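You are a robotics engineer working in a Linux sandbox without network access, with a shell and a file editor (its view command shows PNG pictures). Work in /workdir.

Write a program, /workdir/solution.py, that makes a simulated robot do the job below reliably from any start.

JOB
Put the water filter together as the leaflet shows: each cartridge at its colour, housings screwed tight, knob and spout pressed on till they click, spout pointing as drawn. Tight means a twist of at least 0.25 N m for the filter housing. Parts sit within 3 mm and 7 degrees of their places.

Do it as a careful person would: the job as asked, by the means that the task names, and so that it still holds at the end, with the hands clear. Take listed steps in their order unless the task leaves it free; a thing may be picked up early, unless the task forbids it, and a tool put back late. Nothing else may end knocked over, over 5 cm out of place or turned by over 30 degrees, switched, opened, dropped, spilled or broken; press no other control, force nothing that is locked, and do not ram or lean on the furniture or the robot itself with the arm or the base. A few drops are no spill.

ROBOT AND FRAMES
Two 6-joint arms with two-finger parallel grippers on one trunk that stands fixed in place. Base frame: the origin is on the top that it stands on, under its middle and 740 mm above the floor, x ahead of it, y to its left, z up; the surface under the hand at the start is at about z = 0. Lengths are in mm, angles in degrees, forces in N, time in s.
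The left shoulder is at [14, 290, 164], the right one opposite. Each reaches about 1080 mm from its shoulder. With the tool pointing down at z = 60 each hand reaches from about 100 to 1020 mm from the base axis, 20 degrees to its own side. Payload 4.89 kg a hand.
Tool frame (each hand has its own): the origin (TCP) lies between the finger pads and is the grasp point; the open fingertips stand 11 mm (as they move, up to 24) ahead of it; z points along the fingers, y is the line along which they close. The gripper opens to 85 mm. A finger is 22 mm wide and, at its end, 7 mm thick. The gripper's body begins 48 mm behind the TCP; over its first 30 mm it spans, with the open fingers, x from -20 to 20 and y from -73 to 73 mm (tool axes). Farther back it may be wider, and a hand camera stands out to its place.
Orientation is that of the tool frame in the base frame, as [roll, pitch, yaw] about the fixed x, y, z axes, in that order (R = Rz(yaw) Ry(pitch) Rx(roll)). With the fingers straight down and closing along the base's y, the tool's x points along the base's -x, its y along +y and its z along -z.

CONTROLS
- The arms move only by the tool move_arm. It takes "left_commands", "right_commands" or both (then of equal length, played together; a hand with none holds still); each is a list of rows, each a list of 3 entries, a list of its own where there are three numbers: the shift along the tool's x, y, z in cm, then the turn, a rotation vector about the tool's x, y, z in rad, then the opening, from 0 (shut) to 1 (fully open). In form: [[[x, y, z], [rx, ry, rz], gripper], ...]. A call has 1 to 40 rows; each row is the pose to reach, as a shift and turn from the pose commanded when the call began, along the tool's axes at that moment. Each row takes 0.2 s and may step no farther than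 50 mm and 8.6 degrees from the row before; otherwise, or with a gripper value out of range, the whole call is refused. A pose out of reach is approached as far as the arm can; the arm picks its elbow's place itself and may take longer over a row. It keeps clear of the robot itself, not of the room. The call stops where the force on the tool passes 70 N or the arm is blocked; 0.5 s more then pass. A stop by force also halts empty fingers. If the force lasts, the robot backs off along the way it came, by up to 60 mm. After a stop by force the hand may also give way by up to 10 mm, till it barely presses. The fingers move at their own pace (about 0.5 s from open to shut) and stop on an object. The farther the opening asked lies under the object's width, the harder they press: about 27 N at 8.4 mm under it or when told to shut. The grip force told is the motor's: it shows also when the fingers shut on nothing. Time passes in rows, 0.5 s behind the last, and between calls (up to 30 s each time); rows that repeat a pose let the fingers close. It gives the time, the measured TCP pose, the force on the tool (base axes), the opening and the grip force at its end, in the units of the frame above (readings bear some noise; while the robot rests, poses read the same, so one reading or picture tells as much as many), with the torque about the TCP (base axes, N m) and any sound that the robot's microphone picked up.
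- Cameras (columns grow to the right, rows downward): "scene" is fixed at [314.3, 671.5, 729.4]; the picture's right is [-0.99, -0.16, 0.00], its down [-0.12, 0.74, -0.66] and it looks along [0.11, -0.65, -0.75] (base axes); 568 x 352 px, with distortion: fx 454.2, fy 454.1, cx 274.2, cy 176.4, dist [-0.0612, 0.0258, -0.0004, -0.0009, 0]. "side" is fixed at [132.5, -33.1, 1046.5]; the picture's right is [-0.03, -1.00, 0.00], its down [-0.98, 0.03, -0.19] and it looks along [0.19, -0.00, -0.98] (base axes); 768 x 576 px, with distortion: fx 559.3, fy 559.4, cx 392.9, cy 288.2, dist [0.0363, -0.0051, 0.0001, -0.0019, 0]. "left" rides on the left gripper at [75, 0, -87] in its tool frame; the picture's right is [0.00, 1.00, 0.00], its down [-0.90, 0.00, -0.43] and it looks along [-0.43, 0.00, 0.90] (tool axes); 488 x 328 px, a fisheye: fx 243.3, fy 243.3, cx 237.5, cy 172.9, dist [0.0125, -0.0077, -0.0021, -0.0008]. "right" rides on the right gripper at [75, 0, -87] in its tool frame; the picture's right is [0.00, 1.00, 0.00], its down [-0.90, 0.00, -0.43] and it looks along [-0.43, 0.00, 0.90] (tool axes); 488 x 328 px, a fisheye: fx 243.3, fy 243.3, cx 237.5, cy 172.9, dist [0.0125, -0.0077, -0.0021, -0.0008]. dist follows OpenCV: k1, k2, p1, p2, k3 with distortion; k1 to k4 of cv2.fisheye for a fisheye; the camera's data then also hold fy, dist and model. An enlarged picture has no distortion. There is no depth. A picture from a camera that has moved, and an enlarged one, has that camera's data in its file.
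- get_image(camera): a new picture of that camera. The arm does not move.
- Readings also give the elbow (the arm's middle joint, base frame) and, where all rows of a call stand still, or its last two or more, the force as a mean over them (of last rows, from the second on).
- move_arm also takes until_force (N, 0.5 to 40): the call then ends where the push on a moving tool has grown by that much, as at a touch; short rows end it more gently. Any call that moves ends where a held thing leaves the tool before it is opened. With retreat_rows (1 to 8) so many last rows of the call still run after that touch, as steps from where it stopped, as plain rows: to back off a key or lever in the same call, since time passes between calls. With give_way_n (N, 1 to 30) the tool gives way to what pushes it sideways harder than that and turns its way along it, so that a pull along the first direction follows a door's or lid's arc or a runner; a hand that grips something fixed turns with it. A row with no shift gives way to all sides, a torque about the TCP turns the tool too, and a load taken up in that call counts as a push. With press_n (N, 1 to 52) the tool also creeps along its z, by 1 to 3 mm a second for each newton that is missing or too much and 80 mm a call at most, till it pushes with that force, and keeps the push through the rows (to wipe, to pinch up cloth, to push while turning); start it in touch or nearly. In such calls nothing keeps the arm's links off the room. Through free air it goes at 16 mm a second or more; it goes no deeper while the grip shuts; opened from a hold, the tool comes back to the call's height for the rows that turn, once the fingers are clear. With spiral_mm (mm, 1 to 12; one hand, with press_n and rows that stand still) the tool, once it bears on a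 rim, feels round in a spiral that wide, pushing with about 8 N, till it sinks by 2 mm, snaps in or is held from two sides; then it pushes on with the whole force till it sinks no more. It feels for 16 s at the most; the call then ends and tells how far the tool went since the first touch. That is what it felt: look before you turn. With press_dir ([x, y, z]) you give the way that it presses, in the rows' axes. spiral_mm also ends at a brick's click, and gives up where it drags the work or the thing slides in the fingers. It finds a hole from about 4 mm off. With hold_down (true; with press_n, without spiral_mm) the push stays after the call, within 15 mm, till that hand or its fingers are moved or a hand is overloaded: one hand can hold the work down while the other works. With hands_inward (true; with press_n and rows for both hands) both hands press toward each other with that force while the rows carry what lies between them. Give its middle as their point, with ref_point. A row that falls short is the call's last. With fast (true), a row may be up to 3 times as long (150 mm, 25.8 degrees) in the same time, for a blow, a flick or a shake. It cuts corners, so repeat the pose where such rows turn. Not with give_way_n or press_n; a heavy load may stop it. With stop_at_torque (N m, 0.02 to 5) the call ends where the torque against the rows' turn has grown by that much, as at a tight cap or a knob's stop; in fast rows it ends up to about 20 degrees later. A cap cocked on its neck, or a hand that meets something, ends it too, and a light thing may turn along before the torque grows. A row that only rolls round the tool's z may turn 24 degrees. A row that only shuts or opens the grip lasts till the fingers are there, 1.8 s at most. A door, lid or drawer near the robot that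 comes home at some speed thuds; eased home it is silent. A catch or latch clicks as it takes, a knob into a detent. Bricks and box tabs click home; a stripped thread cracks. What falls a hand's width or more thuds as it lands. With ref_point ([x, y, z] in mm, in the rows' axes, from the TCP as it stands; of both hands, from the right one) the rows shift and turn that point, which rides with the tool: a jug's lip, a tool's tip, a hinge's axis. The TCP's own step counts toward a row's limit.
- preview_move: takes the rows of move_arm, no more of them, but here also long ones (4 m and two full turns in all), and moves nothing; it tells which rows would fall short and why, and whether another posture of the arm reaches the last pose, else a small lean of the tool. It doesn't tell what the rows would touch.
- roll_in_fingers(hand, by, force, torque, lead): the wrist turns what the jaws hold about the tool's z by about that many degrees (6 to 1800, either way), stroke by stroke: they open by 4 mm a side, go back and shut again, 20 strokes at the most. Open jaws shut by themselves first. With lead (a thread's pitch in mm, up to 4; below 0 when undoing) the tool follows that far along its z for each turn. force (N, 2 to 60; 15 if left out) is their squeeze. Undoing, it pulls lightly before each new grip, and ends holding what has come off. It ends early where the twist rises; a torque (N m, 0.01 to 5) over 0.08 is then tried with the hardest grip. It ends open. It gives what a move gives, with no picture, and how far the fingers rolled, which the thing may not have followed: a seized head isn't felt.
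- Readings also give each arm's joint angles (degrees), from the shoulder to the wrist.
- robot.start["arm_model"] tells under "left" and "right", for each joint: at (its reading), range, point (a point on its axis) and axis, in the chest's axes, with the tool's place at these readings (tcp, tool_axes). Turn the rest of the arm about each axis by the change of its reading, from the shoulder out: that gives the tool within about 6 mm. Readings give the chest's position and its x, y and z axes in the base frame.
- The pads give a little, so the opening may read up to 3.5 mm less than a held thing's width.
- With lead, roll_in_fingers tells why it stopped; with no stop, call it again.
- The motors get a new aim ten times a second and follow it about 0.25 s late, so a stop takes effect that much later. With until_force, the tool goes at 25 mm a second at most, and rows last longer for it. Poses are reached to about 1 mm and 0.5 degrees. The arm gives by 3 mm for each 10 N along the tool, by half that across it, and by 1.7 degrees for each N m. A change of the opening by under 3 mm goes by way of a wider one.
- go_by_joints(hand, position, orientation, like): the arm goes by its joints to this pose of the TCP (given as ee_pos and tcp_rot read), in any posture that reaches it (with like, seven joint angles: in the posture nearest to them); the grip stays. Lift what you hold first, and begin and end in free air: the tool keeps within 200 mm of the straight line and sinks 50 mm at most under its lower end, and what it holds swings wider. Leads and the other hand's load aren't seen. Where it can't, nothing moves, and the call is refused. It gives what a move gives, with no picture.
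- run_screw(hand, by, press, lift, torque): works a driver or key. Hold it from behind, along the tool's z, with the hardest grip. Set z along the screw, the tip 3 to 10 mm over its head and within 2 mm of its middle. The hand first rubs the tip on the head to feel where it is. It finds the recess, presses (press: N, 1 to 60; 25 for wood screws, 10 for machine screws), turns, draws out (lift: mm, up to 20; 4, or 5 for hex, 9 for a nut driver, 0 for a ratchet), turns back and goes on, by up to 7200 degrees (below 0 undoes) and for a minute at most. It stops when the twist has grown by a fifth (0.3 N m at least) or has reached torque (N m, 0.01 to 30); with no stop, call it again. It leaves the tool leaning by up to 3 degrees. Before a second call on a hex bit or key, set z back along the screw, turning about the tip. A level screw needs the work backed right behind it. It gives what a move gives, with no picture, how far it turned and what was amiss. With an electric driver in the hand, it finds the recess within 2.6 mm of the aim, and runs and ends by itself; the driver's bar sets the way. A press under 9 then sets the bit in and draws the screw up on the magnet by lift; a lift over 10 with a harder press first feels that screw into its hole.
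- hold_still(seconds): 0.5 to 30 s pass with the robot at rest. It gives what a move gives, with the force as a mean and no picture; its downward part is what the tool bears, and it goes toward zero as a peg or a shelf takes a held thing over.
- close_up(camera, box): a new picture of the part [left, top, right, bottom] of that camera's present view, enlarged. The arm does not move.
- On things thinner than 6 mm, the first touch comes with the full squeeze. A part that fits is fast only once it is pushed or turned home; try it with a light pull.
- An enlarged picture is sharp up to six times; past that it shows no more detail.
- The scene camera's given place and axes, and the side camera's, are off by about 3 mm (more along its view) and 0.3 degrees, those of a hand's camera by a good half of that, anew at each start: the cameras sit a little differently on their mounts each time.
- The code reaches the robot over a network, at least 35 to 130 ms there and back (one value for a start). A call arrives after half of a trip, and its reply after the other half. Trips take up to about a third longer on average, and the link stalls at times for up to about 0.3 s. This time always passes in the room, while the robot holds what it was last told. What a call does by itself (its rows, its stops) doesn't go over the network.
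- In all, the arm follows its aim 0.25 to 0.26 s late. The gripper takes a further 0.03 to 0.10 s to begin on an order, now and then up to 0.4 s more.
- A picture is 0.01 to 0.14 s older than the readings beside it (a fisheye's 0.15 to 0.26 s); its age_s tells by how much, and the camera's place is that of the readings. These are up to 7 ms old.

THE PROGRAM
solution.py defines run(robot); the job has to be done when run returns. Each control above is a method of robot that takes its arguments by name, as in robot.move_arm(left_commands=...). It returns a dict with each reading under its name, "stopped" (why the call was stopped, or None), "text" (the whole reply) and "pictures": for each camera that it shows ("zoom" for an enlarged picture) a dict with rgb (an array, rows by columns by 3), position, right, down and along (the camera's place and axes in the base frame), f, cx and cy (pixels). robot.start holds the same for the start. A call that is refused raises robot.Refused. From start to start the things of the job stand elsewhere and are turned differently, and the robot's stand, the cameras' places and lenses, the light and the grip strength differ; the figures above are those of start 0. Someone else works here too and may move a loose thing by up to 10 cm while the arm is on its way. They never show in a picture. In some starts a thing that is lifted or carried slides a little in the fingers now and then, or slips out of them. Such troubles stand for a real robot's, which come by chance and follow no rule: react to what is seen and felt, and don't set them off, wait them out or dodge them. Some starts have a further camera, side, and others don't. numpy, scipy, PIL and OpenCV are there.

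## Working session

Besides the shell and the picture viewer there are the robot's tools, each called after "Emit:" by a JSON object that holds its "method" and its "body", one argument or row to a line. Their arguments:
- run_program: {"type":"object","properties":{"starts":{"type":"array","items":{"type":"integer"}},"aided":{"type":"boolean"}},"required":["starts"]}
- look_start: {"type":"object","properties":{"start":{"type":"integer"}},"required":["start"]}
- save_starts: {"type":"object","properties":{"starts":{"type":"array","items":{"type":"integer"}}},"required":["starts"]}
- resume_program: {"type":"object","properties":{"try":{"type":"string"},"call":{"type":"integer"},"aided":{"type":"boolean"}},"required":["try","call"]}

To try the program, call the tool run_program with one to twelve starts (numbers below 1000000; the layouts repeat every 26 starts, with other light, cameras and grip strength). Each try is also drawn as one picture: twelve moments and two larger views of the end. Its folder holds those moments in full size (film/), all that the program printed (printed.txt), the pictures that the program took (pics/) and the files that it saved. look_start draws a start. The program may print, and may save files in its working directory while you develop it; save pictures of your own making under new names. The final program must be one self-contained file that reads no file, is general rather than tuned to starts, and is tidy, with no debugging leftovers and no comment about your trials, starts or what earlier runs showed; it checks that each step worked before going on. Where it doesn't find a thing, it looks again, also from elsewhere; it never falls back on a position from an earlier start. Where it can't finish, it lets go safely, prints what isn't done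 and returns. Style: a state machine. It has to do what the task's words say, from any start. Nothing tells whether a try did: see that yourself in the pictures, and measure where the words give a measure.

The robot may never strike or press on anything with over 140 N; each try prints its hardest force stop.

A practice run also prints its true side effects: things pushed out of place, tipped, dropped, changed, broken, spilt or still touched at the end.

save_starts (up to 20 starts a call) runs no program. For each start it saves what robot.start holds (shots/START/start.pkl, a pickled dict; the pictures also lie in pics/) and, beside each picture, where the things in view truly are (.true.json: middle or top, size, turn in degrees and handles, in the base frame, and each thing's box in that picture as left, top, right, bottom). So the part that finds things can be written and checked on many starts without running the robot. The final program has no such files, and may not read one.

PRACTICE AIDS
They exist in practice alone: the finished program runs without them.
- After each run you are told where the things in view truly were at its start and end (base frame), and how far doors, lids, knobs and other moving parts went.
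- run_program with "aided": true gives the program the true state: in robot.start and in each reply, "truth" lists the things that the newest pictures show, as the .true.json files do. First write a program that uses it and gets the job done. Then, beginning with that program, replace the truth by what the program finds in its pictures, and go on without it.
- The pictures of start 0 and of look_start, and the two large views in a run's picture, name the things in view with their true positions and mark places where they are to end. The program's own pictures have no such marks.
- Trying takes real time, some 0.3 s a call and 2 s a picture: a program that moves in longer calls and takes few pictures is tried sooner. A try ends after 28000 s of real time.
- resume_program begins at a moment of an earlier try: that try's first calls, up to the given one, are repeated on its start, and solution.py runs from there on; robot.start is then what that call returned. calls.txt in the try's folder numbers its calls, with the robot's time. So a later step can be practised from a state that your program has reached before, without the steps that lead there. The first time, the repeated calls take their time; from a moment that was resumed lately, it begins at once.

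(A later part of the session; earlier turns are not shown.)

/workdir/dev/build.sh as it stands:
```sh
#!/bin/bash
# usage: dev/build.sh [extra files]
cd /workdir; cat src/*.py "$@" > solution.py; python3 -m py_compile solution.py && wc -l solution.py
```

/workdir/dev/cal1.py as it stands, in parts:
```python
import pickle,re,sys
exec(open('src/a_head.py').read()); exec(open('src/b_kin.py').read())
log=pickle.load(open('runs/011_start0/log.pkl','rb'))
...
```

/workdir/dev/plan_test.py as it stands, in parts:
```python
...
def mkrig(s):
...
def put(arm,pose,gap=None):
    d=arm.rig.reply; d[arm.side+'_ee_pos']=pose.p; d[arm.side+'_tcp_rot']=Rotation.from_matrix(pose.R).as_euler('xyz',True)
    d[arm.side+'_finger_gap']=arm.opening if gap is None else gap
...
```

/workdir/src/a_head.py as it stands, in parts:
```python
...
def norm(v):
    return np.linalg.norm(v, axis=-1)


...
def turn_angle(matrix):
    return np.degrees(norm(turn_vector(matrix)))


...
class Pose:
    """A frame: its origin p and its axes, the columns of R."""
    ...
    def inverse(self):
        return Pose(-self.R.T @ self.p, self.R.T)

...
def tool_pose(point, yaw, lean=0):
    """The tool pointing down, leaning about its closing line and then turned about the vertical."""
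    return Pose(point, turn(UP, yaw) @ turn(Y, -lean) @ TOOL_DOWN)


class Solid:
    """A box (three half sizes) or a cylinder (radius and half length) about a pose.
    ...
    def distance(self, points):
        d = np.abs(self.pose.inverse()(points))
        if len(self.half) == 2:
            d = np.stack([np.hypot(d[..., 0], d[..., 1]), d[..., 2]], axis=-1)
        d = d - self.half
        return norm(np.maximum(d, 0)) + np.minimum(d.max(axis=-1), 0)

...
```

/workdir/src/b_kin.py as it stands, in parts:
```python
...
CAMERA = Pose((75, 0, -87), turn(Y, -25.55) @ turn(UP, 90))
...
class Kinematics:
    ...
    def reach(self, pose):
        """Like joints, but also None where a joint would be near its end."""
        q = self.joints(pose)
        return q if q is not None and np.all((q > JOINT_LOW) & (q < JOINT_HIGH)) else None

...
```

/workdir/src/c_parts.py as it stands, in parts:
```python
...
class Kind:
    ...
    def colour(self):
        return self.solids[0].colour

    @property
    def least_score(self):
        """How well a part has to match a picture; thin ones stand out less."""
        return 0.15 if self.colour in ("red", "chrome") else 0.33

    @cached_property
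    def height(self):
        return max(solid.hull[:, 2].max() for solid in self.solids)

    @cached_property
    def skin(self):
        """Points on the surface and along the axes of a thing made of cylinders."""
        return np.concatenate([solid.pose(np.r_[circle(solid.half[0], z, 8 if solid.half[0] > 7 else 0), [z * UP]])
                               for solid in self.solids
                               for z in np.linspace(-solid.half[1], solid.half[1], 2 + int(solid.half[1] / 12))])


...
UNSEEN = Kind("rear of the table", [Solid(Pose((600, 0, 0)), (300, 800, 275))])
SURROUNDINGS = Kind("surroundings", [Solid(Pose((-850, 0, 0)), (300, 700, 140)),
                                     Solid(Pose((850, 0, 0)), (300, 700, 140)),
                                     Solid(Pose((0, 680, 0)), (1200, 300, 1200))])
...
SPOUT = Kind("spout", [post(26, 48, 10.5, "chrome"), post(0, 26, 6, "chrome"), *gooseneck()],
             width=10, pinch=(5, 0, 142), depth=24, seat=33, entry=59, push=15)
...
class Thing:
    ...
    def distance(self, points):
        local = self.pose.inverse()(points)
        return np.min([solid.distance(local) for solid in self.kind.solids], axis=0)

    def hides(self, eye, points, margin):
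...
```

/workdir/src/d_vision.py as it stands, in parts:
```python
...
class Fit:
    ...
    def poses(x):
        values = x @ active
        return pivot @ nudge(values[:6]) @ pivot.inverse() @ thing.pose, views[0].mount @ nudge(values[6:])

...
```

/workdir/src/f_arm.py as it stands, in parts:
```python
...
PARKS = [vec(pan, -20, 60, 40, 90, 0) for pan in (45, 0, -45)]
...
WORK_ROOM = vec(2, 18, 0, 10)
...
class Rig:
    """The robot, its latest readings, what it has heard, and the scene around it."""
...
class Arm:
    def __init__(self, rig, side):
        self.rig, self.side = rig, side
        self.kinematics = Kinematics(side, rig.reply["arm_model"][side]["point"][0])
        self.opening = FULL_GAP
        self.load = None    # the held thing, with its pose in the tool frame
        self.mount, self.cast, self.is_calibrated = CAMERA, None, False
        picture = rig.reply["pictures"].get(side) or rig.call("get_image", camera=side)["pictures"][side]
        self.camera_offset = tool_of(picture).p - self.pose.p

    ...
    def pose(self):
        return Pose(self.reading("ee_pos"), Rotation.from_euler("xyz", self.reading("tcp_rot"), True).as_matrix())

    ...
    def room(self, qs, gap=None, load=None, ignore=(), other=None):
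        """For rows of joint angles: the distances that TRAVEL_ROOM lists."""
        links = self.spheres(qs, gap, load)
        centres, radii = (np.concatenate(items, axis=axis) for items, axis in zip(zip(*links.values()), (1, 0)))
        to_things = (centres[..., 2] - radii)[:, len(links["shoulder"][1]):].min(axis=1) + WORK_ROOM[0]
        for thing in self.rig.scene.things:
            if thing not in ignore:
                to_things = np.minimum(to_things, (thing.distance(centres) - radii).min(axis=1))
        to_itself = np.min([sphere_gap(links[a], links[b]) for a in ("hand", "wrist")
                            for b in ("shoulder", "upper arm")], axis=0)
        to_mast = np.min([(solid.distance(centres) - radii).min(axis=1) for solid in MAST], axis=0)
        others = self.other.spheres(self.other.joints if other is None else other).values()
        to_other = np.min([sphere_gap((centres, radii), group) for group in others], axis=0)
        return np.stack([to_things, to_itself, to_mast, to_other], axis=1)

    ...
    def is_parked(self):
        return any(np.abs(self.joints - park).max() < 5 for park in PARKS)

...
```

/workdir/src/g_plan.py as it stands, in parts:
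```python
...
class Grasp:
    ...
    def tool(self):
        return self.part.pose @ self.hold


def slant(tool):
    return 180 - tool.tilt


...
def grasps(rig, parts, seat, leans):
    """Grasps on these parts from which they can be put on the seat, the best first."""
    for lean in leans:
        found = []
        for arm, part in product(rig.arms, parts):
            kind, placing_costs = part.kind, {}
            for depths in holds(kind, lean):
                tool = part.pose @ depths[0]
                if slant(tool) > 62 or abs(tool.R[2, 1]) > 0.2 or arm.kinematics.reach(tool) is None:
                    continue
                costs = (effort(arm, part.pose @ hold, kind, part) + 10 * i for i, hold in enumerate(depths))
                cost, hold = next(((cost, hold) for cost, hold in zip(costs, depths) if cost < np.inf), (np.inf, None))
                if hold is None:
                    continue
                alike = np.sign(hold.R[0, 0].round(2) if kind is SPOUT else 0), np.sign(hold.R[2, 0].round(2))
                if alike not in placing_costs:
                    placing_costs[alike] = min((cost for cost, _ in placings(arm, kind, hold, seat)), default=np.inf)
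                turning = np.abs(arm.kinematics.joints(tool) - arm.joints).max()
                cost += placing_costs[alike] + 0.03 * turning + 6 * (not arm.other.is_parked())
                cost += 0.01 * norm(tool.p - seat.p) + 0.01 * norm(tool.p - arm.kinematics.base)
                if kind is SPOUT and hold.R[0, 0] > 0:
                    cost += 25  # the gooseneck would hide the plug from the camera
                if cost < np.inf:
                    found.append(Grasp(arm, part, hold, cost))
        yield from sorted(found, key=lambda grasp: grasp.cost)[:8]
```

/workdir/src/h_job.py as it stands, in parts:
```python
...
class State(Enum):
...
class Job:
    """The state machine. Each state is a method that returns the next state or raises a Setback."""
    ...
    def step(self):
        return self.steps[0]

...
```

```bash
cat /tmp/p1.txt /tmp/p2.txt
```

```text
0 ++++++++ +++ +++ 23s 430 sR-45>0 sR-45>0 sR-45>0 yR0>0 bR0>0 gR-15>0 hR0>0 hR0>30 hR30>30 kR0>30 sR-60>-90
1 ++++++++ +++ +++ 18s 437 sR45>0 sR45>0 sR45>0 yR60>0 bR0>0 gR0>0 hR0>0 hR0>30 hR0>30 kR15>30 sR-71>-90
2 +-+-+-+- +++ --- 33s 334 sL60>0 sL-90>0 sL45>0 yL15>0 bL-15>0 gL30>0 hL0>0 hL0>30 hL0>30 kL0>30 sL-39>-90
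3 +-+-+-+- +++ --- 35s 383 sL-105>0 sL-75>0 sL-75>0 yL0>0 bL0>0 gL15>0 hL0>0 hL0>30 hL0>-30 kL-180>30 sL-71>-90
4 +-+-+-+- +++ --- 31s 352 sL90>0 sL-75>0 sL-75>0 yL0>0 bL0>0 gL15>0 hL0>0 hL0>30 hL0>-30 kL-75>30 sL-87>-90
5 +-+-+-+- +++ --- 36s 347 sL-75>0 sL-60>0 sL-60>0 yL15>0 bL15>0 gL/15/-45>0 hL-45>0 hL-90>-30 hL-105>30 kL15>30 sL-100>-90
6 +-+-+-+- +++ --- 180s 379 sL-90>0 sL-60>0 sL-60>0 yL/45/135>15 bL15>0 gL/30/-75>0 hL-75>0 hL0>-30 hL-105>30 kL30>30 sL-87>-90
7 +-+-+-+- +++ --- 43s 346 sL90>0 sL-60>0 sL-60>0 yL15>0 bL0>0 gL0>0 hL0>0 hL0>30 hL0>-30 kL-75>30 sL-87>-90
8 +-+-+-+- +++ --- 39s 347 sL75>0 sL-90>0 sL-90>0 yL0>0 bL0>0 gL0>0 hL0>0 hL0>30 hL0>30 kL0>30 sL-73>-90
9 +-+-+-+- +++ --- 63s 359 sL-105>0 sL-75>0 sL-75>0 yL0>0 bL0>0 gL0>0 hL0>0 hL0>30 hL0>-30 kL-120>-60 sL-89>-90
10 ++++++++ +++ +++ 26s 427 sR-45>0 sR-45>0 sR-45>0 yR0>0 bR0>0 gR0>0 hR0>0 hR0>30 hR0>30 kR0>30 sR-93>-90
11 +-+-+-+- +++ --- 39s 357 sL-90>0 sL-75>0 sL-75>0 yL90>0 bL0>0 gL45>0 hL0>0 hL0>-30 hL-105>30 kL60>30 sL-73>-90
12 ++++++++ +++ +++ 22s 505 sR75>0 sR75>0 sR75>0 yL0>0 bL0>0 gL45>0 hL0>0 hL0>30 hL0>30 kL0>30 sR-62>-90
13 +-+-+-+- +++ --- 40s 319 sL-75>0 sL-45>0 sL-45>0 yL0>0 bL0>0 gL15>0 hL0>0 hL0>30 hL0>-30 kL-60>30 sL-63>-90
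14 ++++++++ +++ +++ 19s 459 sR-60>0 sR75>0 sR75>0 yR0>0 bR0>0 gR0>0 hR-45>0 hR0>30 hR0>30 kR15>30 sR-85>-90
15 +-+-+-+- +++ --- 39s 372 sL-90>0 sL-90>0 sL/15/60>0 yL0>0 bL0>0 gL/15/165>0 hL0>0 hL0>30 hL0>30 kL15>30 sL-88>-90
16 +-+-+-+- +++ --- 34s 382 sL-75>0 sL-60>0 sL-90>0 yL0>0 bL15>0 gL-180>0 hL-45>0 hL0>-30 hL-105>30 kL0>30 sL-83>-90
17 +-+-+-+- +++ --- 33s 343 sL-60>0 sL-60>0 sL-60>0 yL15>0 bL15>0 gL30>0 hL0>0 hL0>30 hL0>-30 kL-75>30 sL-80>-90
18 +-+-+-+- +++ --- 106s 351 sL-75>0 sL-60>0 sL-60>0 yL15>0 bL0>0 gL/30/-30>0 hL-75>0 hL0>30 hL0>-30 FAIL there is no way to the seat of the knob sL-60>-90
19 +-+-+-+- +++ --- 40s 354 sL-90>0 sL-60>0 sL-60>0 yL0>0 bL60>0 gL15>0 hL0>0 hL0>30 hL0>-30 kL-75>30 sL-73>-90
20 +-+-+-+- +++ --- 35s 361 sL75>0 sL-75>0 sL-75>0 yL0>0 bL0>0 gL0>0 hL0>0 hL0>30 hL0>-30 kL-75>30 sL-79>-90
21 +-+-+-+- +++ --- 42s 375 sL-105>0 sL-75>0 sL/15/60>0 yL/15/150>0 bL0>0 gL0>0 hL0>0 hL0>-30 hL-75>-30 kL-105>30 sL-68>-90
22 +-+-+-+- +++ --- 40s 334 sL60>0 sL45>0 sL45>0 yL15>0 bL0>0 gL15>0 hL-30>0 hL-90>30 hL0>30 kL0>30 sL-59>-90
23 +-+-+-+- +++ --- 43s 323 sL75>0 sL45>0 sL45>0 yL0>0 bL0>0 gL0>0 hL0>0 hL0>30 hL0>-30 kL30>30 sL-70>-90
24 +-+-+-+- +++ --- 51s 388 sL-105>0 sL/15/-75>0 sL/15/-75>0 yL45>0 bL0>0 gL/15/-180>0 hL0>0 hL0>-30 hL-105>-30 kL-75>30 sL-67>-90
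```

```bash
cd /workdir && cat > dev/t1.py <<'E'
from plan_test import *
for s in (0,2,3):
    J=mkrig(s); L,R=J.rig.arms
    print(s,[a.kinematics.base for a in J.rig.arms],[J.rig.reply['arm_model'][k]['point'][0] for k in('left','right')])
    for arm in J.rig.arms: put(arm,arm.kinematics.poses(PARKS)[0])
    for a in (L,R): print(a.joints,a.room(a.joints),a.is_parked(),a.kinematics.reach(tool_pose((385,-140,430),0,-15)), a.gap)
E
python3 dev/t1.py; cat /tmp/p2.txt | tail -1
```

```text
0 [array([ 60., 420.,   0.]), array([  60., -420.,    0.])] [[60.0, 420.0, 0.0], [60.0, -420.0, 0.0]]
[ 45. -20.  60.  40.  90.   0.] [[ 80.   229.72 204.48 234.6 ]] True [43.96 29.02 38.94 57.05 79.65 42.97] 85.0
[ 45. -20.  60.  40.  90.   0.] [[ 20.   229.72 204.48 234.6 ]] True [19.57 -2.3  77.59 61.11 85.03 18.95] 85.0
2 [array([ 60., 420.,   0.]), array([  60., -420.,    0.])] [[60.0, 420.0, 0.0], [60.0, -420.0, 0.0]]
[ 45. -20.  60.  40.  90.   0.] [[114.   229.72 204.48 234.6 ]] True [43.96 29.02 38.94 57.05 79.65 42.97] 85.0
[ 45. -20.  60.  40.  90.   0.] [[-80.   229.72 204.48 234.6 ]] True [19.57 -2.3  77.59 61.11 85.03 18.95] 85.0
3 [array([ 60., 420.,   0.]), array([  60., -420.,    0.])] [[60.0, 420.0, 0.0], [60.0, -420.0, 0.0]]
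[ 45. -20.  60.  40.  90.   0.] [[114.   229.72 204.48 234.6 ]] True [43.96 29.02 38.94 57.05 79.65 42.97] 85.0
[ 45. -20.  60.  40.  90.   0.] [[-30.   229.72 204.48 234.6 ]] True [19.57 -2.3  77.59 61.11 85.03 18.95] 85.0
24 +-+-+-+- +++ --- 51s 388 sL-105>0 sL/15/-75>0 sL/15/-75>0 yL45>0 bL0>0 gL/15/-180>0 hL0>0 hL0>-30 hL-105>-30 kL-75>30 sL-67>-90
```

```bash
cd /workdir && pkill -f plan_test; python3 - <<'E'
p='src/c_parts.py'
s=open(p).read()
s=s.replace('''[Solid(Pose((-850, 0, 0)), (300, 700, 140)),
                                     Solid(Pose((850, 0, 0)), (300, 700, 140)),''','''[Solid(Pose((-850, 200, 0)), (300, 330, 140)),
                                     Solid(Pose((850, 200, 0)), (300, 330, 140)),''')
s=s.replace('''    @cached_property
    def height(self):
        return max(solid.hull[:, 2].max() for solid in self.solids)
''','''    @cached_property
    def box(self):
        points = np.concatenate([solid.hull for solid in self.solids])
        return Solid(Pose((points.min(axis=0) + points.max(axis=0)) / 2), np.ptp(points, axis=0) / 2)

    @cached_property
    def height(self):
        return self.box.hull[:, 2].max()
''')
s=s.replace('''        local = self.pose.inverse()(points)
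        return np.min([solid.distance(local) for solid in self.kind.solids], axis=0)
''','''        """How far points are from the thing; for those that are far off, how far at least."""
        local = self.pose.inverse()(points)
        distances = self.kind.box.distance(local)
        near = distances < 80
        if near.any():
            distances[near] = np.min([solid.distance(local[near]) for solid in self.kind.solids], axis=0)
        return distances
''')
open(p,'w').write(s)
p='src/f_arm.py'
s=open(p).read()
old=s[s.index("        to_things = (centres"):s.index("        to_itself =")]
new='''        moving = slice(len(links["shoulder"][1]), None)
        distances = [thing.distance(centres[:, moving]) for thing in self.rig.scene.things if thing not in ignore]
        to_things = (np.min([centres[:, moving, 2] + WORK_ROOM[0], *distances], axis=0) - radii[moving]).min(axis=1)
'''
s=s.replace(old,new)
open(p,'w').write(s)
p='src/a_head.py'
s=open(p).read()
s=s.replace("    return np.linalg.norm(v, axis=-1)","    return np.sqrt(np.einsum(\"...i,...i\", v, v))")
open(p,'w').write(s)
E
export OMP_NUM_THREADS=1 OPENBLAS_NUM_THREADS=1; python3 -m cProfile -o /tmp/prof dev/plan_test.py 2 18; python3 -c "
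import pstats; pstats.Stats('/tmp/prof').sort_stats('cumtime').print_stats(22)" | tail -28 | cut -c1-150
```

```text
2 ++++++++ +++ +++ 17s 462 sR45>0 sR45>0 sR45>0 yR0>0 bL60>0 gL30>0 hL0>0 hL0>30 hL0>30 kL0>30 sL-39>-90
18 ++++++++ +++ +++ 21s 474 sR-60>0 sR-60>0 sR75>0 yR0>0 bR0>0 gR120>0 hR0>0 hR0>-30 hR-105>30 kR/15/30>-45 sR-60>-90
   Ordered by: cumulative time
   List reduced from 2318 to 22 due to restriction <22>

   ncalls  tottime  percall  cumtime  percall filename:lineno(function)
    410/1    0.004    0.000   38.232   38.232 {built-in method builtins.exec}
        1    0.002    0.002   38.232   38.232 dev/plan_test.py:1(<module>)
     5196    0.150    0.000   33.346    0.006 /workdir/src/g_plan.py:34(effort)
       22    0.001    0.000   32.384    1.472 /workdir/src/h_job.py:177(choose)
       44    0.041    0.001   31.692    0.720 /workdir/src/g_plan.py:59(grasps)
    10307    0.513    0.000   31.654    0.003 /workdir/src/f_arm.py:86(room)
13167/6825    0.009    0.000   19.902    0.003 {built-in method builtins.next}
     2581    0.006    0.000   19.894    0.008 /workdir/src/g_plan.py:70(<genexpr>)
     4707    0.013    0.000   19.889    0.004 /workdir/src/g_plan.py:69(<genexpr>)
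       93    0.021    0.000   13.625    0.147 /workdir/src/g_plan.py:47(placings)
   117297    1.307    0.000   12.794    0.000 /workdir/src/c_parts.py:101(distance)
    20614    0.070    0.000   11.727    0.001 /workdir/src/f_arm.py:80(spheres)
   333736    3.143    0.000   11.328    0.000 /workdir/src/a_head.py:130(distance)
    20614    0.989    0.000   10.970    0.001 /workdir/src/b_kin.py:87(spheres)
    24039    1.577    0.000    5.484    0.000 /workdir/src/b_kin.py:67(chain)
       22    0.001    0.000    4.368    0.199 /workdir/src/h_job.py:241(carry)
    92763    3.239    0.000    4.307    0.000 /workdir/src/b_kin.py:111(sphere_gap)
   892501    4.083    0.000    4.083    0.000 {method 'reduce' of 'numpy.ufunc' objects}
   164912    1.699    0.000    3.627    0.000 /workdir/src/b_kin.py:92(row)
    22382    0.859    0.000    3.437    0.000 /workdir/src/b_kin.py:42(joints)
```

```bash
cd /workdir && sed -i 's/0.01 \* norm(tool.p - seat.p) + 0.01 \* norm(tool.p - arm.kinematics.base)/0.01 * norm(tool.p - seat.p) + 0.03 * norm(tool.p - arm.kinematics.base)/' src/g_plan.py && cat > dev/debug.py <<'E'


import pickle as _pickle, time as _time, traceback as _tb
np.set_printoptions(precision=1, suppress=True, linewidth=200)
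_LOG = open('log.txt', 'w'); _VIEWS = []; _S = dict(t0=_time.time(), job=None, state='', n=0, truth=[])
def _log(*a): print(*a, file=_LOG, flush=True)
_STD = ('time_s', 'left_', 'right_', 'chest ', 'left joints', 'right joints')
_call = Rig.call
def _dcall(self, control, **kw):
    _S['n'] += 1
    try: r = _call(self, control, **kw)
    except self.robot.Refused as e:
        _log('   #%d REFUSED' % _S['n'], control, str(e)[:200]); raise
    if r.get('truth'): _S['truth'] = r['truth']
    ex = ' | '.join(l for l in r['text'].split('\n') if not l.startswith(_STD)).replace("the force on the tool changed by as much as was asked; the commanded pose now lies on the row's line, as far along as the tool got", 'touch')
    opts = {k: v for k, v in kw.items() if not k.endswith('commands') and k != 'press_dir'}
    if control in ('move_arm', 'roll_in_fingers', 'hold_still'):
        k = kw.get('hand') or ('left' if 'left_commands' in kw else 'right')
        _log('   #%d %s%d' % (_S['n'], k[0], len(kw.get(k + '_commands', ''))), opts or '', r[k + '_ee_pos'], r[k + '_tcp_rot'], 'F', r[k + '_ft_force'], 'Mz', r[k + '_moment'][2], 'gap', r[k + '_finger_gap'], ex[:400])
    elif control == 'preview_move' and 'every row' not in r['text']: _log('   #%d preview' % _S['n'], ex[:300])
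    return r
Rig.call = _dcall
_look = Arm.look
def _dlook(self, box=None):
    _S['truth'] = []
    v = _look(self, box); J = _S['job']; v.index = len(_VIEWS)
    ser = lambda t: (t.kind.name, t.pose.p.copy(), t.pose.R.copy())
    _VIEWS.append(dict(state=_S['state'], side=self.side, call=_S['n'], done=11 - len(J.steps), rgb=v.rgb.astype(np.uint8), truth=_S['truth'],
        view={k: (x.p, x.R) if isinstance(x, Pose) else x for k, x in v.__dict__.items() if k not in ('rgb', 'light', 'shades')},
        things=[ser(t) for t in J.scene.things], load=self.load and ser(self.load), fits=[]))
    _log('   #%d look %d' % (_S['n'], v.index))
    return v
Arm.look = _dlook
_fit = fit
def fit(views, thing, spread, reach, others=(), held=False, **kw):
    f = _fit(views, thing, spread, reach, others, held, **kw); v = views[-1]
    P = v.tool @ f.pose if held else f.pose
    _VIEWS[v.index]['fits'].append((thing.kind.name, P.p, P.R, f.support, held))
    key = {'yellow': 'sediment', 'black': 'carbon', 'green': 'mineral'}.get(thing.kind.name.split()[0], thing.kind.name)
    mid = P((28.3, 0, 81) if thing.kind is SPOUT else (0, 8.5, 32) if key == 'base' else (0, 0, thing.kind.height / 2))
    tr = [t for t in _VIEWS[v.index]['truth'] if t['name'].replace('cartridge', '').strip().endswith(key)]
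    t = min(tr, key=lambda t: norm(mid - t['centre']), default=None)
    if _S['state'] != 'survey' or f.support > .3:
        _log('     fit v%d %s%s sup %.2f at %s moved %s turned %.1f' % (v.index, thing.kind.name, ' HELD' * held, f.support, P.p, f.pose.p - thing.pose.p, turn_angle(f.pose.R @ thing.pose.R.T)),
         'err %s tilt %.1f/%s' % (mid - t['centre'], P.tilt, t['tilt']) if t else '', 'mount %s' % (CAMERA.inverse() @ f.mount).p if kw else '')
    return f
def _wrap(name):
    inner = getattr(Job, name)
    def state(self):
        _S['state'] = name
        _log('%s %s t=%.0f real=%.0f #%d' % (name.upper(), '[%d %s sb%s]' % (11 - len(self.steps), self.step.kind.name, self.step.setbacks) if self.steps else '', self.rig.reply['time_s'], _time.time() - _S['t0'], _S['n']))
        try: out = inner(self)
        except Exception as e:
            _log('!!!', name, type(e).__name__, e); raise
        if name == 'survey': _log('     scene', '; '.join('%s%s %s' % (t.kind.name[:9], ' LYING' * int(t.is_lying), t.pose.p.round()) for t in self.scene.things[1:]))
        if name == 'choose' and out is State.AIM: _log('     grasp', self.arm.side, 'slant %.0f cost %.0f' % (slant(self.grip.tool), self.grip.cost), self.grip.tool.p)
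        return out
    setattr(Job, name, state)
for _s in State:
    if _s is not State.END: _wrap(_s.name.lower())
def run(robot):
    J = _S['job'] = Job(robot)
    try:
        if '_setup' in globals(): _setup(J)
        J.run()
    except Exception: _log(_tb.format_exc()); print(_tb.format_exc()[-600:])
    finally:
        _pickle.dump(_VIEWS, open('views.pkl', 'wb')); print('t', J.rig.reply['time_s'], 'real', round(_time.time() - _S['t0']), 'calls', _S['n'])
E
dev/build.sh dev/debug.py
```

```text
1621 solution.py
```

Emit:
{"method": "run_program", "body": {
  "starts": [1,2,3],
  "aided": true
}}

```text
start 1: the program ran to its end; ended at 867 s after 516 calls; force stops 0; side effects: none; picture: runs/014_start1/film.png
truly, at the start (base frame, mm): filter seal middle [276.0, 183.0, 20.0], turned 70.0 degrees; sediment cartridge middle [459.0, 297.0, 45.0], turned -116.0 degrees; filter seal middle [250.0, 113.0, 20.0], turned 70.0 degrees; carbon cartridge middle [364.0, 296.0, 45.0], turned -101.0 degrees; filter seal middle [225.0, 42.0, 20.0], turned 70.0 degrees; mineral cartridge middle [426.0, 365.0, 45.0], turned -71.0 degrees; filter housing middle [204.0, -219.0, 59.0], turned 5.0 degrees; filter housing middle [326.0, -338.0, 59.0], turned 22.0 degrees; filter housing middle [290.0, -166.0, 59.0], turned -64.0 degrees; filter spout middle [495.0, -338.0, 101.0], turned -71.0 degrees; filter tap knob middle [166.0, -60.0, 12.0], turned -107.0 degrees; spout holder middle [486.0, -310.0, 23.0], turned -96.0 degrees; water filter leaflet middle [631.0, 15.0, 133.0], turned -83.0 degrees; tall plate hoop middle [506.0, -580.0, 64.0], turned -90.0 degrees; tall plate hoop middle [464.0, -580.0, 64.0], turned -90.0 degrees; tall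 plate hoop middle [422.0, -580.0, 64.0], turned -90.0 degrees
truly, at the end (base frame, mm): filter seal middle [403.0, 150.0, 33.0], turned 11.0 degrees; sediment cartridge middle [403.0, 151.0, 92.0], turned -175.0 degrees; filter seal middle [404.0, 65.0, 33.0], turned 12.0 degrees; carbon cartridge middle [403.0, 65.0, 92.0], turned -101.0 degrees; filter seal middle [404.0, -20.0, 33.0], turned 11.0 degrees; mineral cartridge middle [405.0, -20.0, 92.0], turned -85.0 degrees; filter housing middle [204.0, -219.0, 59.0], turned 5.0 degrees; filter housing middle [403.0, 150.0, 103.0], turned 22.0 degrees; filter housing middle [290.0, -166.0, 59.0], turned -64.0 degrees; filter spout middle [495.0, -338.0, 101.0], turned -71.0 degrees; filter tap knob middle [166.0, -60.0, 12.0], turned -107.0 degrees
aim: the housing is not where it was seen
choose: no hand can reach the housing
choose: no hand can reach the housing
choose: no hand can reach the housing
choose: no hand can reach the housing
choose: no hand can reach the housing
choose: no hand can reach the housing
choose: no hand can reach the housing
Not done: the housing at (-120, 0) on the base.
Not done: the housing at (-35, 0) on the base.
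Not done: the housing at (50, 0) on the base.
Not done: the knob at (138, -28) on the base.
Not done: the spout at (138, 24) on the base.
t 866.6 real 1003 calls 516

start 2: the program ran to its end; ended at 404 s after 298 calls; force stops 0; side effects: none; picture: runs/014_start2/film.png
truly, at the start (base frame, mm): filter seal middle [272.0, 210.0, 20.0], turned 61.0 degrees; sediment cartridge middle [435.0, 365.0, 45.0], turned -126.0 degrees; filter seal middle [235.0, 144.0, 20.0], turned 61.0 degrees; carbon cartridge middle [584.0, 423.0, 45.0], turned -154.0 degrees; filter seal middle [198.0, 79.0, 20.0], turned 61.0 degrees; mineral cartridge middle [293.0, 376.0, 45.0], turned 126.0 degrees; filter housing middle [247.0, -111.0, 59.0], turned 94.0 degrees; filter housing middle [367.0, -249.0, 59.0], turned 120.0 degrees; filter housing middle [375.0, -149.0, 59.0], turned 125.0 degrees; filter spout middle [549.0, -219.0, 101.0], turned -39.0 degrees; filter tap knob middle [306.0, -11.0, 12.0], turned 164.0 degrees; spout holder middle [526.0, -201.0, 23.0], turned -64.0 degrees; water filter leaflet middle [638.0, 146.0, 133.0], turned -90.0 degrees; tall plate hoop middle [506.0, -480.0, 64.0], turned -90.0 degrees; tall plate hoop middle [464.0, -480.0, 64.0], turned -90.0 degrees; tall plate hoop middle [422.0, -480.0, 64.0], turned -90.0 degrees
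truly, at the end (base frame, mm): filter seal middle [401.0, 249.0, 33.0], turned 17.0 degrees; sediment cartridge middle [400.0, 250.0, 92.0], turned -142.0 degrees; filter seal middle [401.0, 165.0, 33.0], turned 16.0 degrees; carbon cartridge middle [401.0, 164.0, 92.0], turned -138.0 degrees; filter seal middle [403.0, 80.0, 33.0], turned 17.0 degrees; mineral cartridge middle [403.0, 80.0, 92.0], turned 111.0 degrees; filter housing middle [401.0, 250.0, 103.0], turned 95.0 degrees; filter housing middle [367.0, -249.0, 59.0], turned 120.0 degrees; filter housing middle [375.0, -149.0, 59.0], turned 125.0 degrees; filter spout middle [549.0, -219.0, 101.0], turned -39.0 degrees; filter tap knob middle [306.0, -11.0, 12.0], turned 164.0 degrees
choose: no hand can reach the housing
choose: no hand can reach the housing
choose: no hand can reach the housing
choose: no hand can reach the housing
choose: no hand can reach the housing
choose: no hand can reach the housing
choose: no hand can reach the housing
choose: no hand can reach the housing
Not done: the housing at (-120, 0) on the base.
Not done: the housing at (-35, 0) on the base.
Not done: the housing at (50, 0) on the base.
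Not done: the knob at (138, -28) on the base.
Not done: the spout at (138, 24) on the base.
t 404.4 real 461 calls 298

start 3: the program ran to its end; ended at 365 s after 266 calls; force stops 0; side effects: none; picture: runs/014_start3/film.png
truly, at the start (base frame, mm): filter seal middle [209.0, 189.0, 20.0], turned 81.0 degrees; sediment cartridge middle [476.0, 439.0, 45.0], turned 20.0 degrees; filter seal middle [196.0, 115.0, 20.0], turned 81.0 degrees; carbon cartridge middle [463.0, 318.0, 45.0], turned -68.0 degrees; filter seal middle [184.0, 41.0, 20.0], turned 81.0 degrees; mineral cartridge middle [344.0, 313.0, 45.0], turned -95.0 degrees; filter housing middle [217.0, -166.0, 59.0], turned 51.0 degrees; filter housing middle [271.0, -305.0, 59.0], turned 21.0 degrees; filter housing middle [323.0, -177.0, 59.0], turned 79.0 degrees; filter spout middle [475.0, -278.0, 101.0], turned -71.0 degrees; filter tap knob middle [116.0, -45.0, 12.0], turned 155.0 degrees; water filter leaflet middle [619.0, 100.0, 133.0], turned -90.0 degrees; spout holder middle [466.0, -251.0, 23.0], turned -96.0 degrees; water filter base middle [363.0, 80.0, 32.0], turned -90.0 degrees; tall plate hoop middle [456.0, -530.0, 64.0], turned -90.0 degrees
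truly, at the end (base frame, mm): filter seal middle [359.0, 189.0, 33.0], turned 20.0 degrees; sediment cartridge middle [490.0, 119.0, 21.0], turned -176.0 degrees; filter seal middle [357.0, 104.0, 33.0], turned 154.0 degrees; carbon cartridge middle [358.0, 105.0, 92.0], turned -69.0 degrees; filter seal middle [356.0, 20.0, 33.0], turned 154.0 degrees; mineral cartridge middle [357.0, 19.0, 92.0], turned -96.0 degrees; filter housing middle [217.0, -166.0, 59.0], turned 51.0 degrees; filter housing middle [489.0, 120.0, 27.0], turned -176.0 degrees; filter housing middle [323.0, -177.0, 59.0], turned 79.0 degrees; filter spout middle [475.0, -278.0, 101.0], turned -71.0 degrees; filter tap knob middle [116.0, -45.0, 12.0], turned 155.0 degrees; water filter base middle [365.0, 70.0, 32.0], turned -91.0 degrees; water filter leaflet middle [619.0, 100.0, 133.0], turned -90.0 degrees; seal board middle [197.0, 115.0, 9.0], turned -100.0 degrees; spout holder middle [466.0, -251.0, 23.0], turned -96.0 degrees
insert: the housing does not pass over the cartridge
insert: the housing does not pass over the cartridge
insert: the housing does not pass over the cartridge
insert: the housing does not pass over the cartridge
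insert: the housing does not pass over the cartridge
insert: the housing does not pass over the cartridge
insert: the housing does not pass over the cartridge
insert: the housing does not pass over the cartridge
insert: the housing does not pass over the cartridge
finish: the housing slipped out of the fingers
Not done: the housing at (-120, 0) on the base.
Not done: the housing at (-35, 0) on the base.
Not done: the housing at (50, 0) on the base.
Not done: the knob at (138, -28) on the base.
Not done: the spout at (138, 24) on the base.
t 364.7 real 417 calls 266
```

```bash
cd /workdir && sed -n 1,95p runs/014_start2/log.txt | cut -c1-190
```

```text
SURVEY [0 seal sb0] t=0 real=0 #0
   #2 r15  [108.3, -177.7, 624.7] [-179.8, 0.1, -134.9] F [0.1, -0.5, 0.6] Mz -0.03 gap 85.2 
   #4 l9  [384.6, 238.2, 430.7] [-180.0, -15.0, -179.8] F [-0.1, 1.0, -0.2] Mz 0.01 gap 85.2 
   #5 look 0
   #7 l11  [111.2, 179.6, 617.3] [179.9, 0.2, 134.9] F [0.2, -0.4, -1.1] Mz -0.05 gap 85.2 
   #9 r10  [387.8, -142.9, 424.9] [179.8, -15.3, -180.0] F [1.0, -0.3, -0.7] Mz 0.01 gap 85.2 
   #10 look 1
     fit v0 base sup 0.87 at [404.6 127.4   0. ] moved [-0.4  1.4  0. ] turned 0.0 err [ 0.1 -2.6  0. ] tilt 0.0/0 
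     fit v0 base sup 0.49 at [404.5 126.9   0. ] moved [-0.5  0.9  0. ] turned 0.0 err [-17.   -3.1   0. ] tilt 0.0/0 
     fit v1 base sup 0.79 at [407.6 132.2   0. ] moved [-0.4  3.2  0. ] turned 0.0  
     fit v1 base sup 0.44 at [407.3 133.2   0. ] moved [-0.7  4.2  0. ] turned 0.0  
     fit v0 seal board sup 0.94 at [235.  142.6  -0. ] moved [-0.4  0.3 -0. ] turned 0.4  
     fit v0 seal board sup 0.94 at [235.  142.6   0. ] moved [-0.4  0.3  0. ] turned 0.4  
     fit v1 seal board sup 0.85 at [238.  143.3   0. ] moved [-0.1  2.5  0. ] turned 0.6  
     fit v1 seal board sup 0.85 at [238.  143.3   0. ] moved [-0.1  2.5  0. ] turned 0.6  
     fit v0 spout holder sup 0.45 at [ 527.  -206.5    0. ] moved [ 1.8 -2.3  0. ] turned 0.7  
     fit v0 spout holder sup 0.45 at [ 527.  -206.5    0. ] moved [ 1.8 -2.3  0. ] turned 0.7  
     fit v1 spout holder sup 0.64 at [ 530.5 -202.     0. ] moved [-0.  -0.6  0. ] turned 0.6 err [ 4.5 -1.  -0. ] tilt 0.0/0 
     fit v1 spout holder sup 0.64 at [ 530.5 -202.     0. ] moved [-0.  -0.6  0. ] turned 0.6 err [ 4.5 -1.   0. ] tilt 0.0/0 
     scene base [405. 127.   0.]; leaflet [543. 141.   0.]; seal boar [235. 143.   0.]; spout hol [ 531. -202.    0.]; seal [274. 209.  18.]; seal [238. 144.  18.]; seal [197.  76.  18.]; ye
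CALIBRATE [0 seal sb0] t=12 real=27 #10
   #12 r14  [406.6, 166.4, 175.5] [179.8, 0.2, 89.8] F [-0.1, -0.2, 0.4] Mz -0.01 gap 85.2 
   #13 look 2
   #14 look 3
   #15 preview right hand would fall short: row 23 (row 23: joint 6 at its end (1 is at the shoulder); short by 1.0 mm and 138.0 degrees; another posture of the arm reaches the last pose)
   #16 preview right hand would fall short: row 23, 24, 25 (row 23: joint 6 at its end (1 is at the shoulder); short by 1.0 mm and 138.0 degrees; another posture of the arm reaches the last 
   #17 preview right hand would fall short: row 25 (row 25: joint 6 at its end (1 is at the shoulder); short by 1.0 mm and 138.0 degrees; another posture of the arm reaches the last pose)
   #18 preview right hand would fall short: row 23 (row 23: joint 6 at its end (1 is at the shoulder); short by 1.0 mm and 138.0 degrees; another posture of the arm reaches the last pose)
   #19 preview right hand would fall short: row 23, 24, 25 (row 23: joint 6 at its end (1 is at the shoulder); short by 2.0 mm and 138.0 degrees; another posture of the arm reaches the last 
   #20 preview right hand would fall short: row 25 (row 25: joint 6 at its end (1 is at the shoulder); short by 1.0 mm and 138.0 degrees; another posture of the arm reaches the last pose)
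   #22 r14  [304.8, 127.7, 190.4] [179.7, -0.1, -179.8] F [0.6, 0.0, 0.9] Mz 0.02 gap 85.2 
   #23 look 4
   #24 look 5
     fit v5 base sup 0.72 at [408.2 129.8   0. ] moved [3.6 2.4 0. ] turned 0.1 err [ 3.7 -0.2  0. ] tilt 0.0/0 
     fit v5 base sup 0.80 at [405.8 129.7   0. ] moved [-2.4 -0.   0. ] turned 0.0 err [ 1.3 -0.3  0. ] tilt 0.0/0 mount [-0.  -1.7  1.4]
   #26 r16  [112.3, -179.1, 622.4] [-179.8, 0.1, -134.8] F [0.5, 0.5, -1.3] Mz 0.03 gap 85.2 
   #28 l16  [404.3, 170.4, 178.7] [-179.7, -0.1, 90.0] F [0.8, 0.5, 0.4] Mz 0.0 gap 85.2 
   #29 look 6
   #30 look 7
   #32 l23  [406.8, 98.9, 176.2] [-179.9, 0.0, -105.9] F [0.3, 0.0, -1.4] Mz 0.03 gap 85.2 
   #33 l4  [405.4, 89.8, 174.6] [-179.9, 0.1, -89.9] F [0.0, -0.1, -0.1] Mz 0.01 gap 85.2 
   #34 look 8
   #35 look 9
   #37 l14  [304.1, 130.0, 189.7] [-179.6, 0.1, 179.8] F [-0.2, -0.1, -0.4] Mz -0.01 gap 85.2 
   #38 look 10
   #39 look 11
     fit v11 base sup 0.67 at [406. 129.   0.] moved [ 0.3 -0.7  0. ] turned 0.1 err [ 1.5 -1.   0. ] tilt 0.0/0 
     fit v11 base sup 0.83 at [405.  129.8  -0. ] moved [-1.   0.7 -0. ] turned 0.0 err [ 0.5 -0.2 -0. ] tilt 0.0/0 mount [-0.3  0.6  2.1]
CHOOSE [0 seal sb0] t=51 real=66 #39
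   #41 l8  [274.5, 207.4, 94.2] [179.6, 0.3, -134.9] F [0.6, -0.4, 0.7] Mz 0.03 gap 74.4 
     grasp left slant 0 cost 20 [273.8 209.5  34.3]
AIM [0 seal sb0] t=57 real=72 #41
   #42 look 12
     fit v12 seal board sup 0.43 at [234.  140.6   0. ] moved [-1.1 -2.   0. ] turned 0.1 err [-1.  -3.4  0. ] tilt 0.0/0 
     fit v12 seal board sup 0.40 at [232.9 141.3   0. ] moved [ 0.  -2.4  0. ] turned 0.3 err [-2.1 -2.7  0. ] tilt 0.0/0 
     fit v12 seal board sup 0.40 at [232.9 141.3   0. ] moved [ 0.  -2.4  0. ] turned 0.3 err [-2.1 -2.7  0. ] tilt 0.0/0 
     fit v12 seal sup 0.55 at [272.3 209.7  18. ] moved [-1.5  0.3  0. ] turned 0.0 err [ 0.3 -0.3 -0. ] tilt 0.0/0 
GRASP [0 seal sb0] t=57 real=75 #42
   #43 l1  [273.2, 210.2, 83.5] [-179.8, -0.1, -135.0] F [0.0, 1.1, -0.1] Mz 0.0 gap 74.4 
   #44 l10 {'until_force': 4} [272.7, 211.3, 35.9] [-179.9, -0.1, -135.0] F [-0.4, 0.3, 0.7] Mz 0.01 gap 74.4 
   #45 l1  [271.9, 209.8, 34.9] [-179.9, -0.1, -135.0] F [0.4, 0.8, -0.4] Mz -0.02 gap 74.4 
   #46 l1  [272.8, 209.2, 33.8] [179.4, 0.2, -135.0] F [0.7, 0.1, 0.2] Mz 0.0 gap 74.4 
   #47 l1  [272.7, 209.5, 33.6] [-179.7, -0.2, -135.0] F [0.2, 0.4, 0.6] Mz 0.0 gap 74.4 
   #48 l1  [271.0, 209.6, 34.8] [-179.8, 0.3, -135.0] F [0.4, 0.1, 0.7] Mz 0.0 gap 74.4 
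   #49 l1  [271.1, 209.6, 35.0] [180.0, 0.2, -135.0] F [-0.1, 0.0, 1.7] Mz -0.01 gap 55.1 
   #50 l4  [270.7, 211.1, 81.1] [179.9, 0.1, -135.0] F [0.2, -0.2, 0.2] Mz 0.0 gap 55.1 
CARRY [0 seal sb0] t=68 real=86 #50
   #52 l10  [403.5, 251.1, 97.5] [-180.0, 0.4, -179.9] F [-0.3, -0.3, -0.3] Mz 0.02 gap 55.1 
ALIGN [0 seal sb0] t=71 real=90 #52
   #53 look 13
     fit v13 seal HELD sup 0.95 at [405.4 251.   79.4] moved [-0.8 -0.1  1.3] turned 1.0 err [ 1.4 -0.  -1.6] tilt 0.8/1 
     fit v13 base sup 0.80 at [405.9 129.6   0. ] moved [ 0.9 -0.1  0. ] turned 0.3 err [ 1.4 -0.3 -0. ] tilt 0.0/0 
INSERT [0 seal sb0] t=71 real=91 #53
   #54 l1  [403.1, 248.8, 91.6] [-179.8, 0.8, -179.9] F [-0.3, 0.0, -0.5] Mz -0.03 gap 55.1 
   #55 l1  [403.4, 249.6, 90.9] [-179.6, 1.3, -179.9] F [-0.1, -0.6, 0.5] Mz 0.0 gap 55.1 
   #56 l1  [402.6, 250.6, 83.4] [-179.1, 1.0, -179.9] F [0.0, 0.1, -0.9] Mz 0.02 gap 55.1 
   #57 l1  [404.1, 248.3, 85.6] [-179.6, 1.3, -179.9] F [-0.4, -0.2, -0.4] Mz 0.03 gap 55.1 
   #58 l1  [403.7, 249.8, 84.6] [-179.6, 1.3, -179.9] F [-0.5, -0.6, -0.4] Mz -0.01 gap 55.1 
   #59 l1  [403.1, 250.3, 84.5] [-179.8, 0.9, -179.9] F [0.5, -0.5, -0.3] Mz 0.01 gap 55.1 
   #60 l20 {'until_force': 3} [404.1, 249.0, 59.9] [-179.8, 0.8, -179.9] F [0.4, 0.8, -0.1] Mz 0.02 gap 55.1 stopped in row 14 (left hand): touch
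   #61 l8 {'press_n': 8, 'spiral_mm': 4} [403.3, 251.1, 51.1] [-179.9, 0.0, -178.8] F [-2.7, -5.9, 8.9] Mz 0.07 gap 55.1 the left tool went since the first touch: [-0.3, 1.4, -0.1]
RELEASE [0 seal sb0] t=98 real=122 #61
   #62 l1  [403.3, 251.1, 51.1] [-179.9, -0.1, -178.8] F [-2.7, -2.8, 3.5] Mz 0.03 gap 55.1 
   #63 l1  [403.2, 251.1, 51.2] [-179.8, 0.0, -178.9] F [1.0, -5.0, 0.3] Mz 0.01 gap 55.1 
   #64 l1  [403.3, 251.0, 52.2] [-179.9, -0.1, -178.9] F [0.2, -0.6, -0.5] Mz 0.02 gap 55.1 
   #65 l1  [403.3, 251.0, 52.2] [-179.9, -0.1, -178.9] F [-0.5, 0.5, -0.6] Mz 0.0 gap 74.8 
   #66 l5  [403.4, 252.0, 111.4] [-179.9, -0.1, -178.9] F [-0.1, 0.1, 0.7] Mz 0.0 gap 74.8 
CHECK [0 seal sb0] t=102 real=127 #66
   #67 look 14
     fit v14 base sup 0.76 at [404.9 129.9   0. ] moved [-1.   0.3  0. ] turned 0.2 err [ 1.4 -0.  -0. ] tilt 0.0/0 
     fit v14 seal sup 0.94 at [404.6 249.2  29.3] moved [ 0.8 -0.7 -2.2] turned 0.1 err [ 0.6  0.2 -1.7] tilt 0.1/0 
     fit v14 seal sup 0.94 at [404.2 249.3  31.2] moved [ 0.4 -0.6 -5.3] turned 0.1 err [0.2 0.3 0.2] tilt 0.1/0 
     fit v14 seal sup 0.54 at [403.5 249.5  34.2] moved [-0.3 -0.5 -7.3] turned 0.2 err [-0.5  0.4  3.2] tilt 0.2/0 
     fit v14 seal sup 0.22 at [402.2 249.9  39.1] moved [-1.6  0.  -7.4] turned 0.3 err [-1.8  0.9  8.1] tilt 0.3/0 
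CHOOSE [0 seal sb0] t=102 real=128 #67
```

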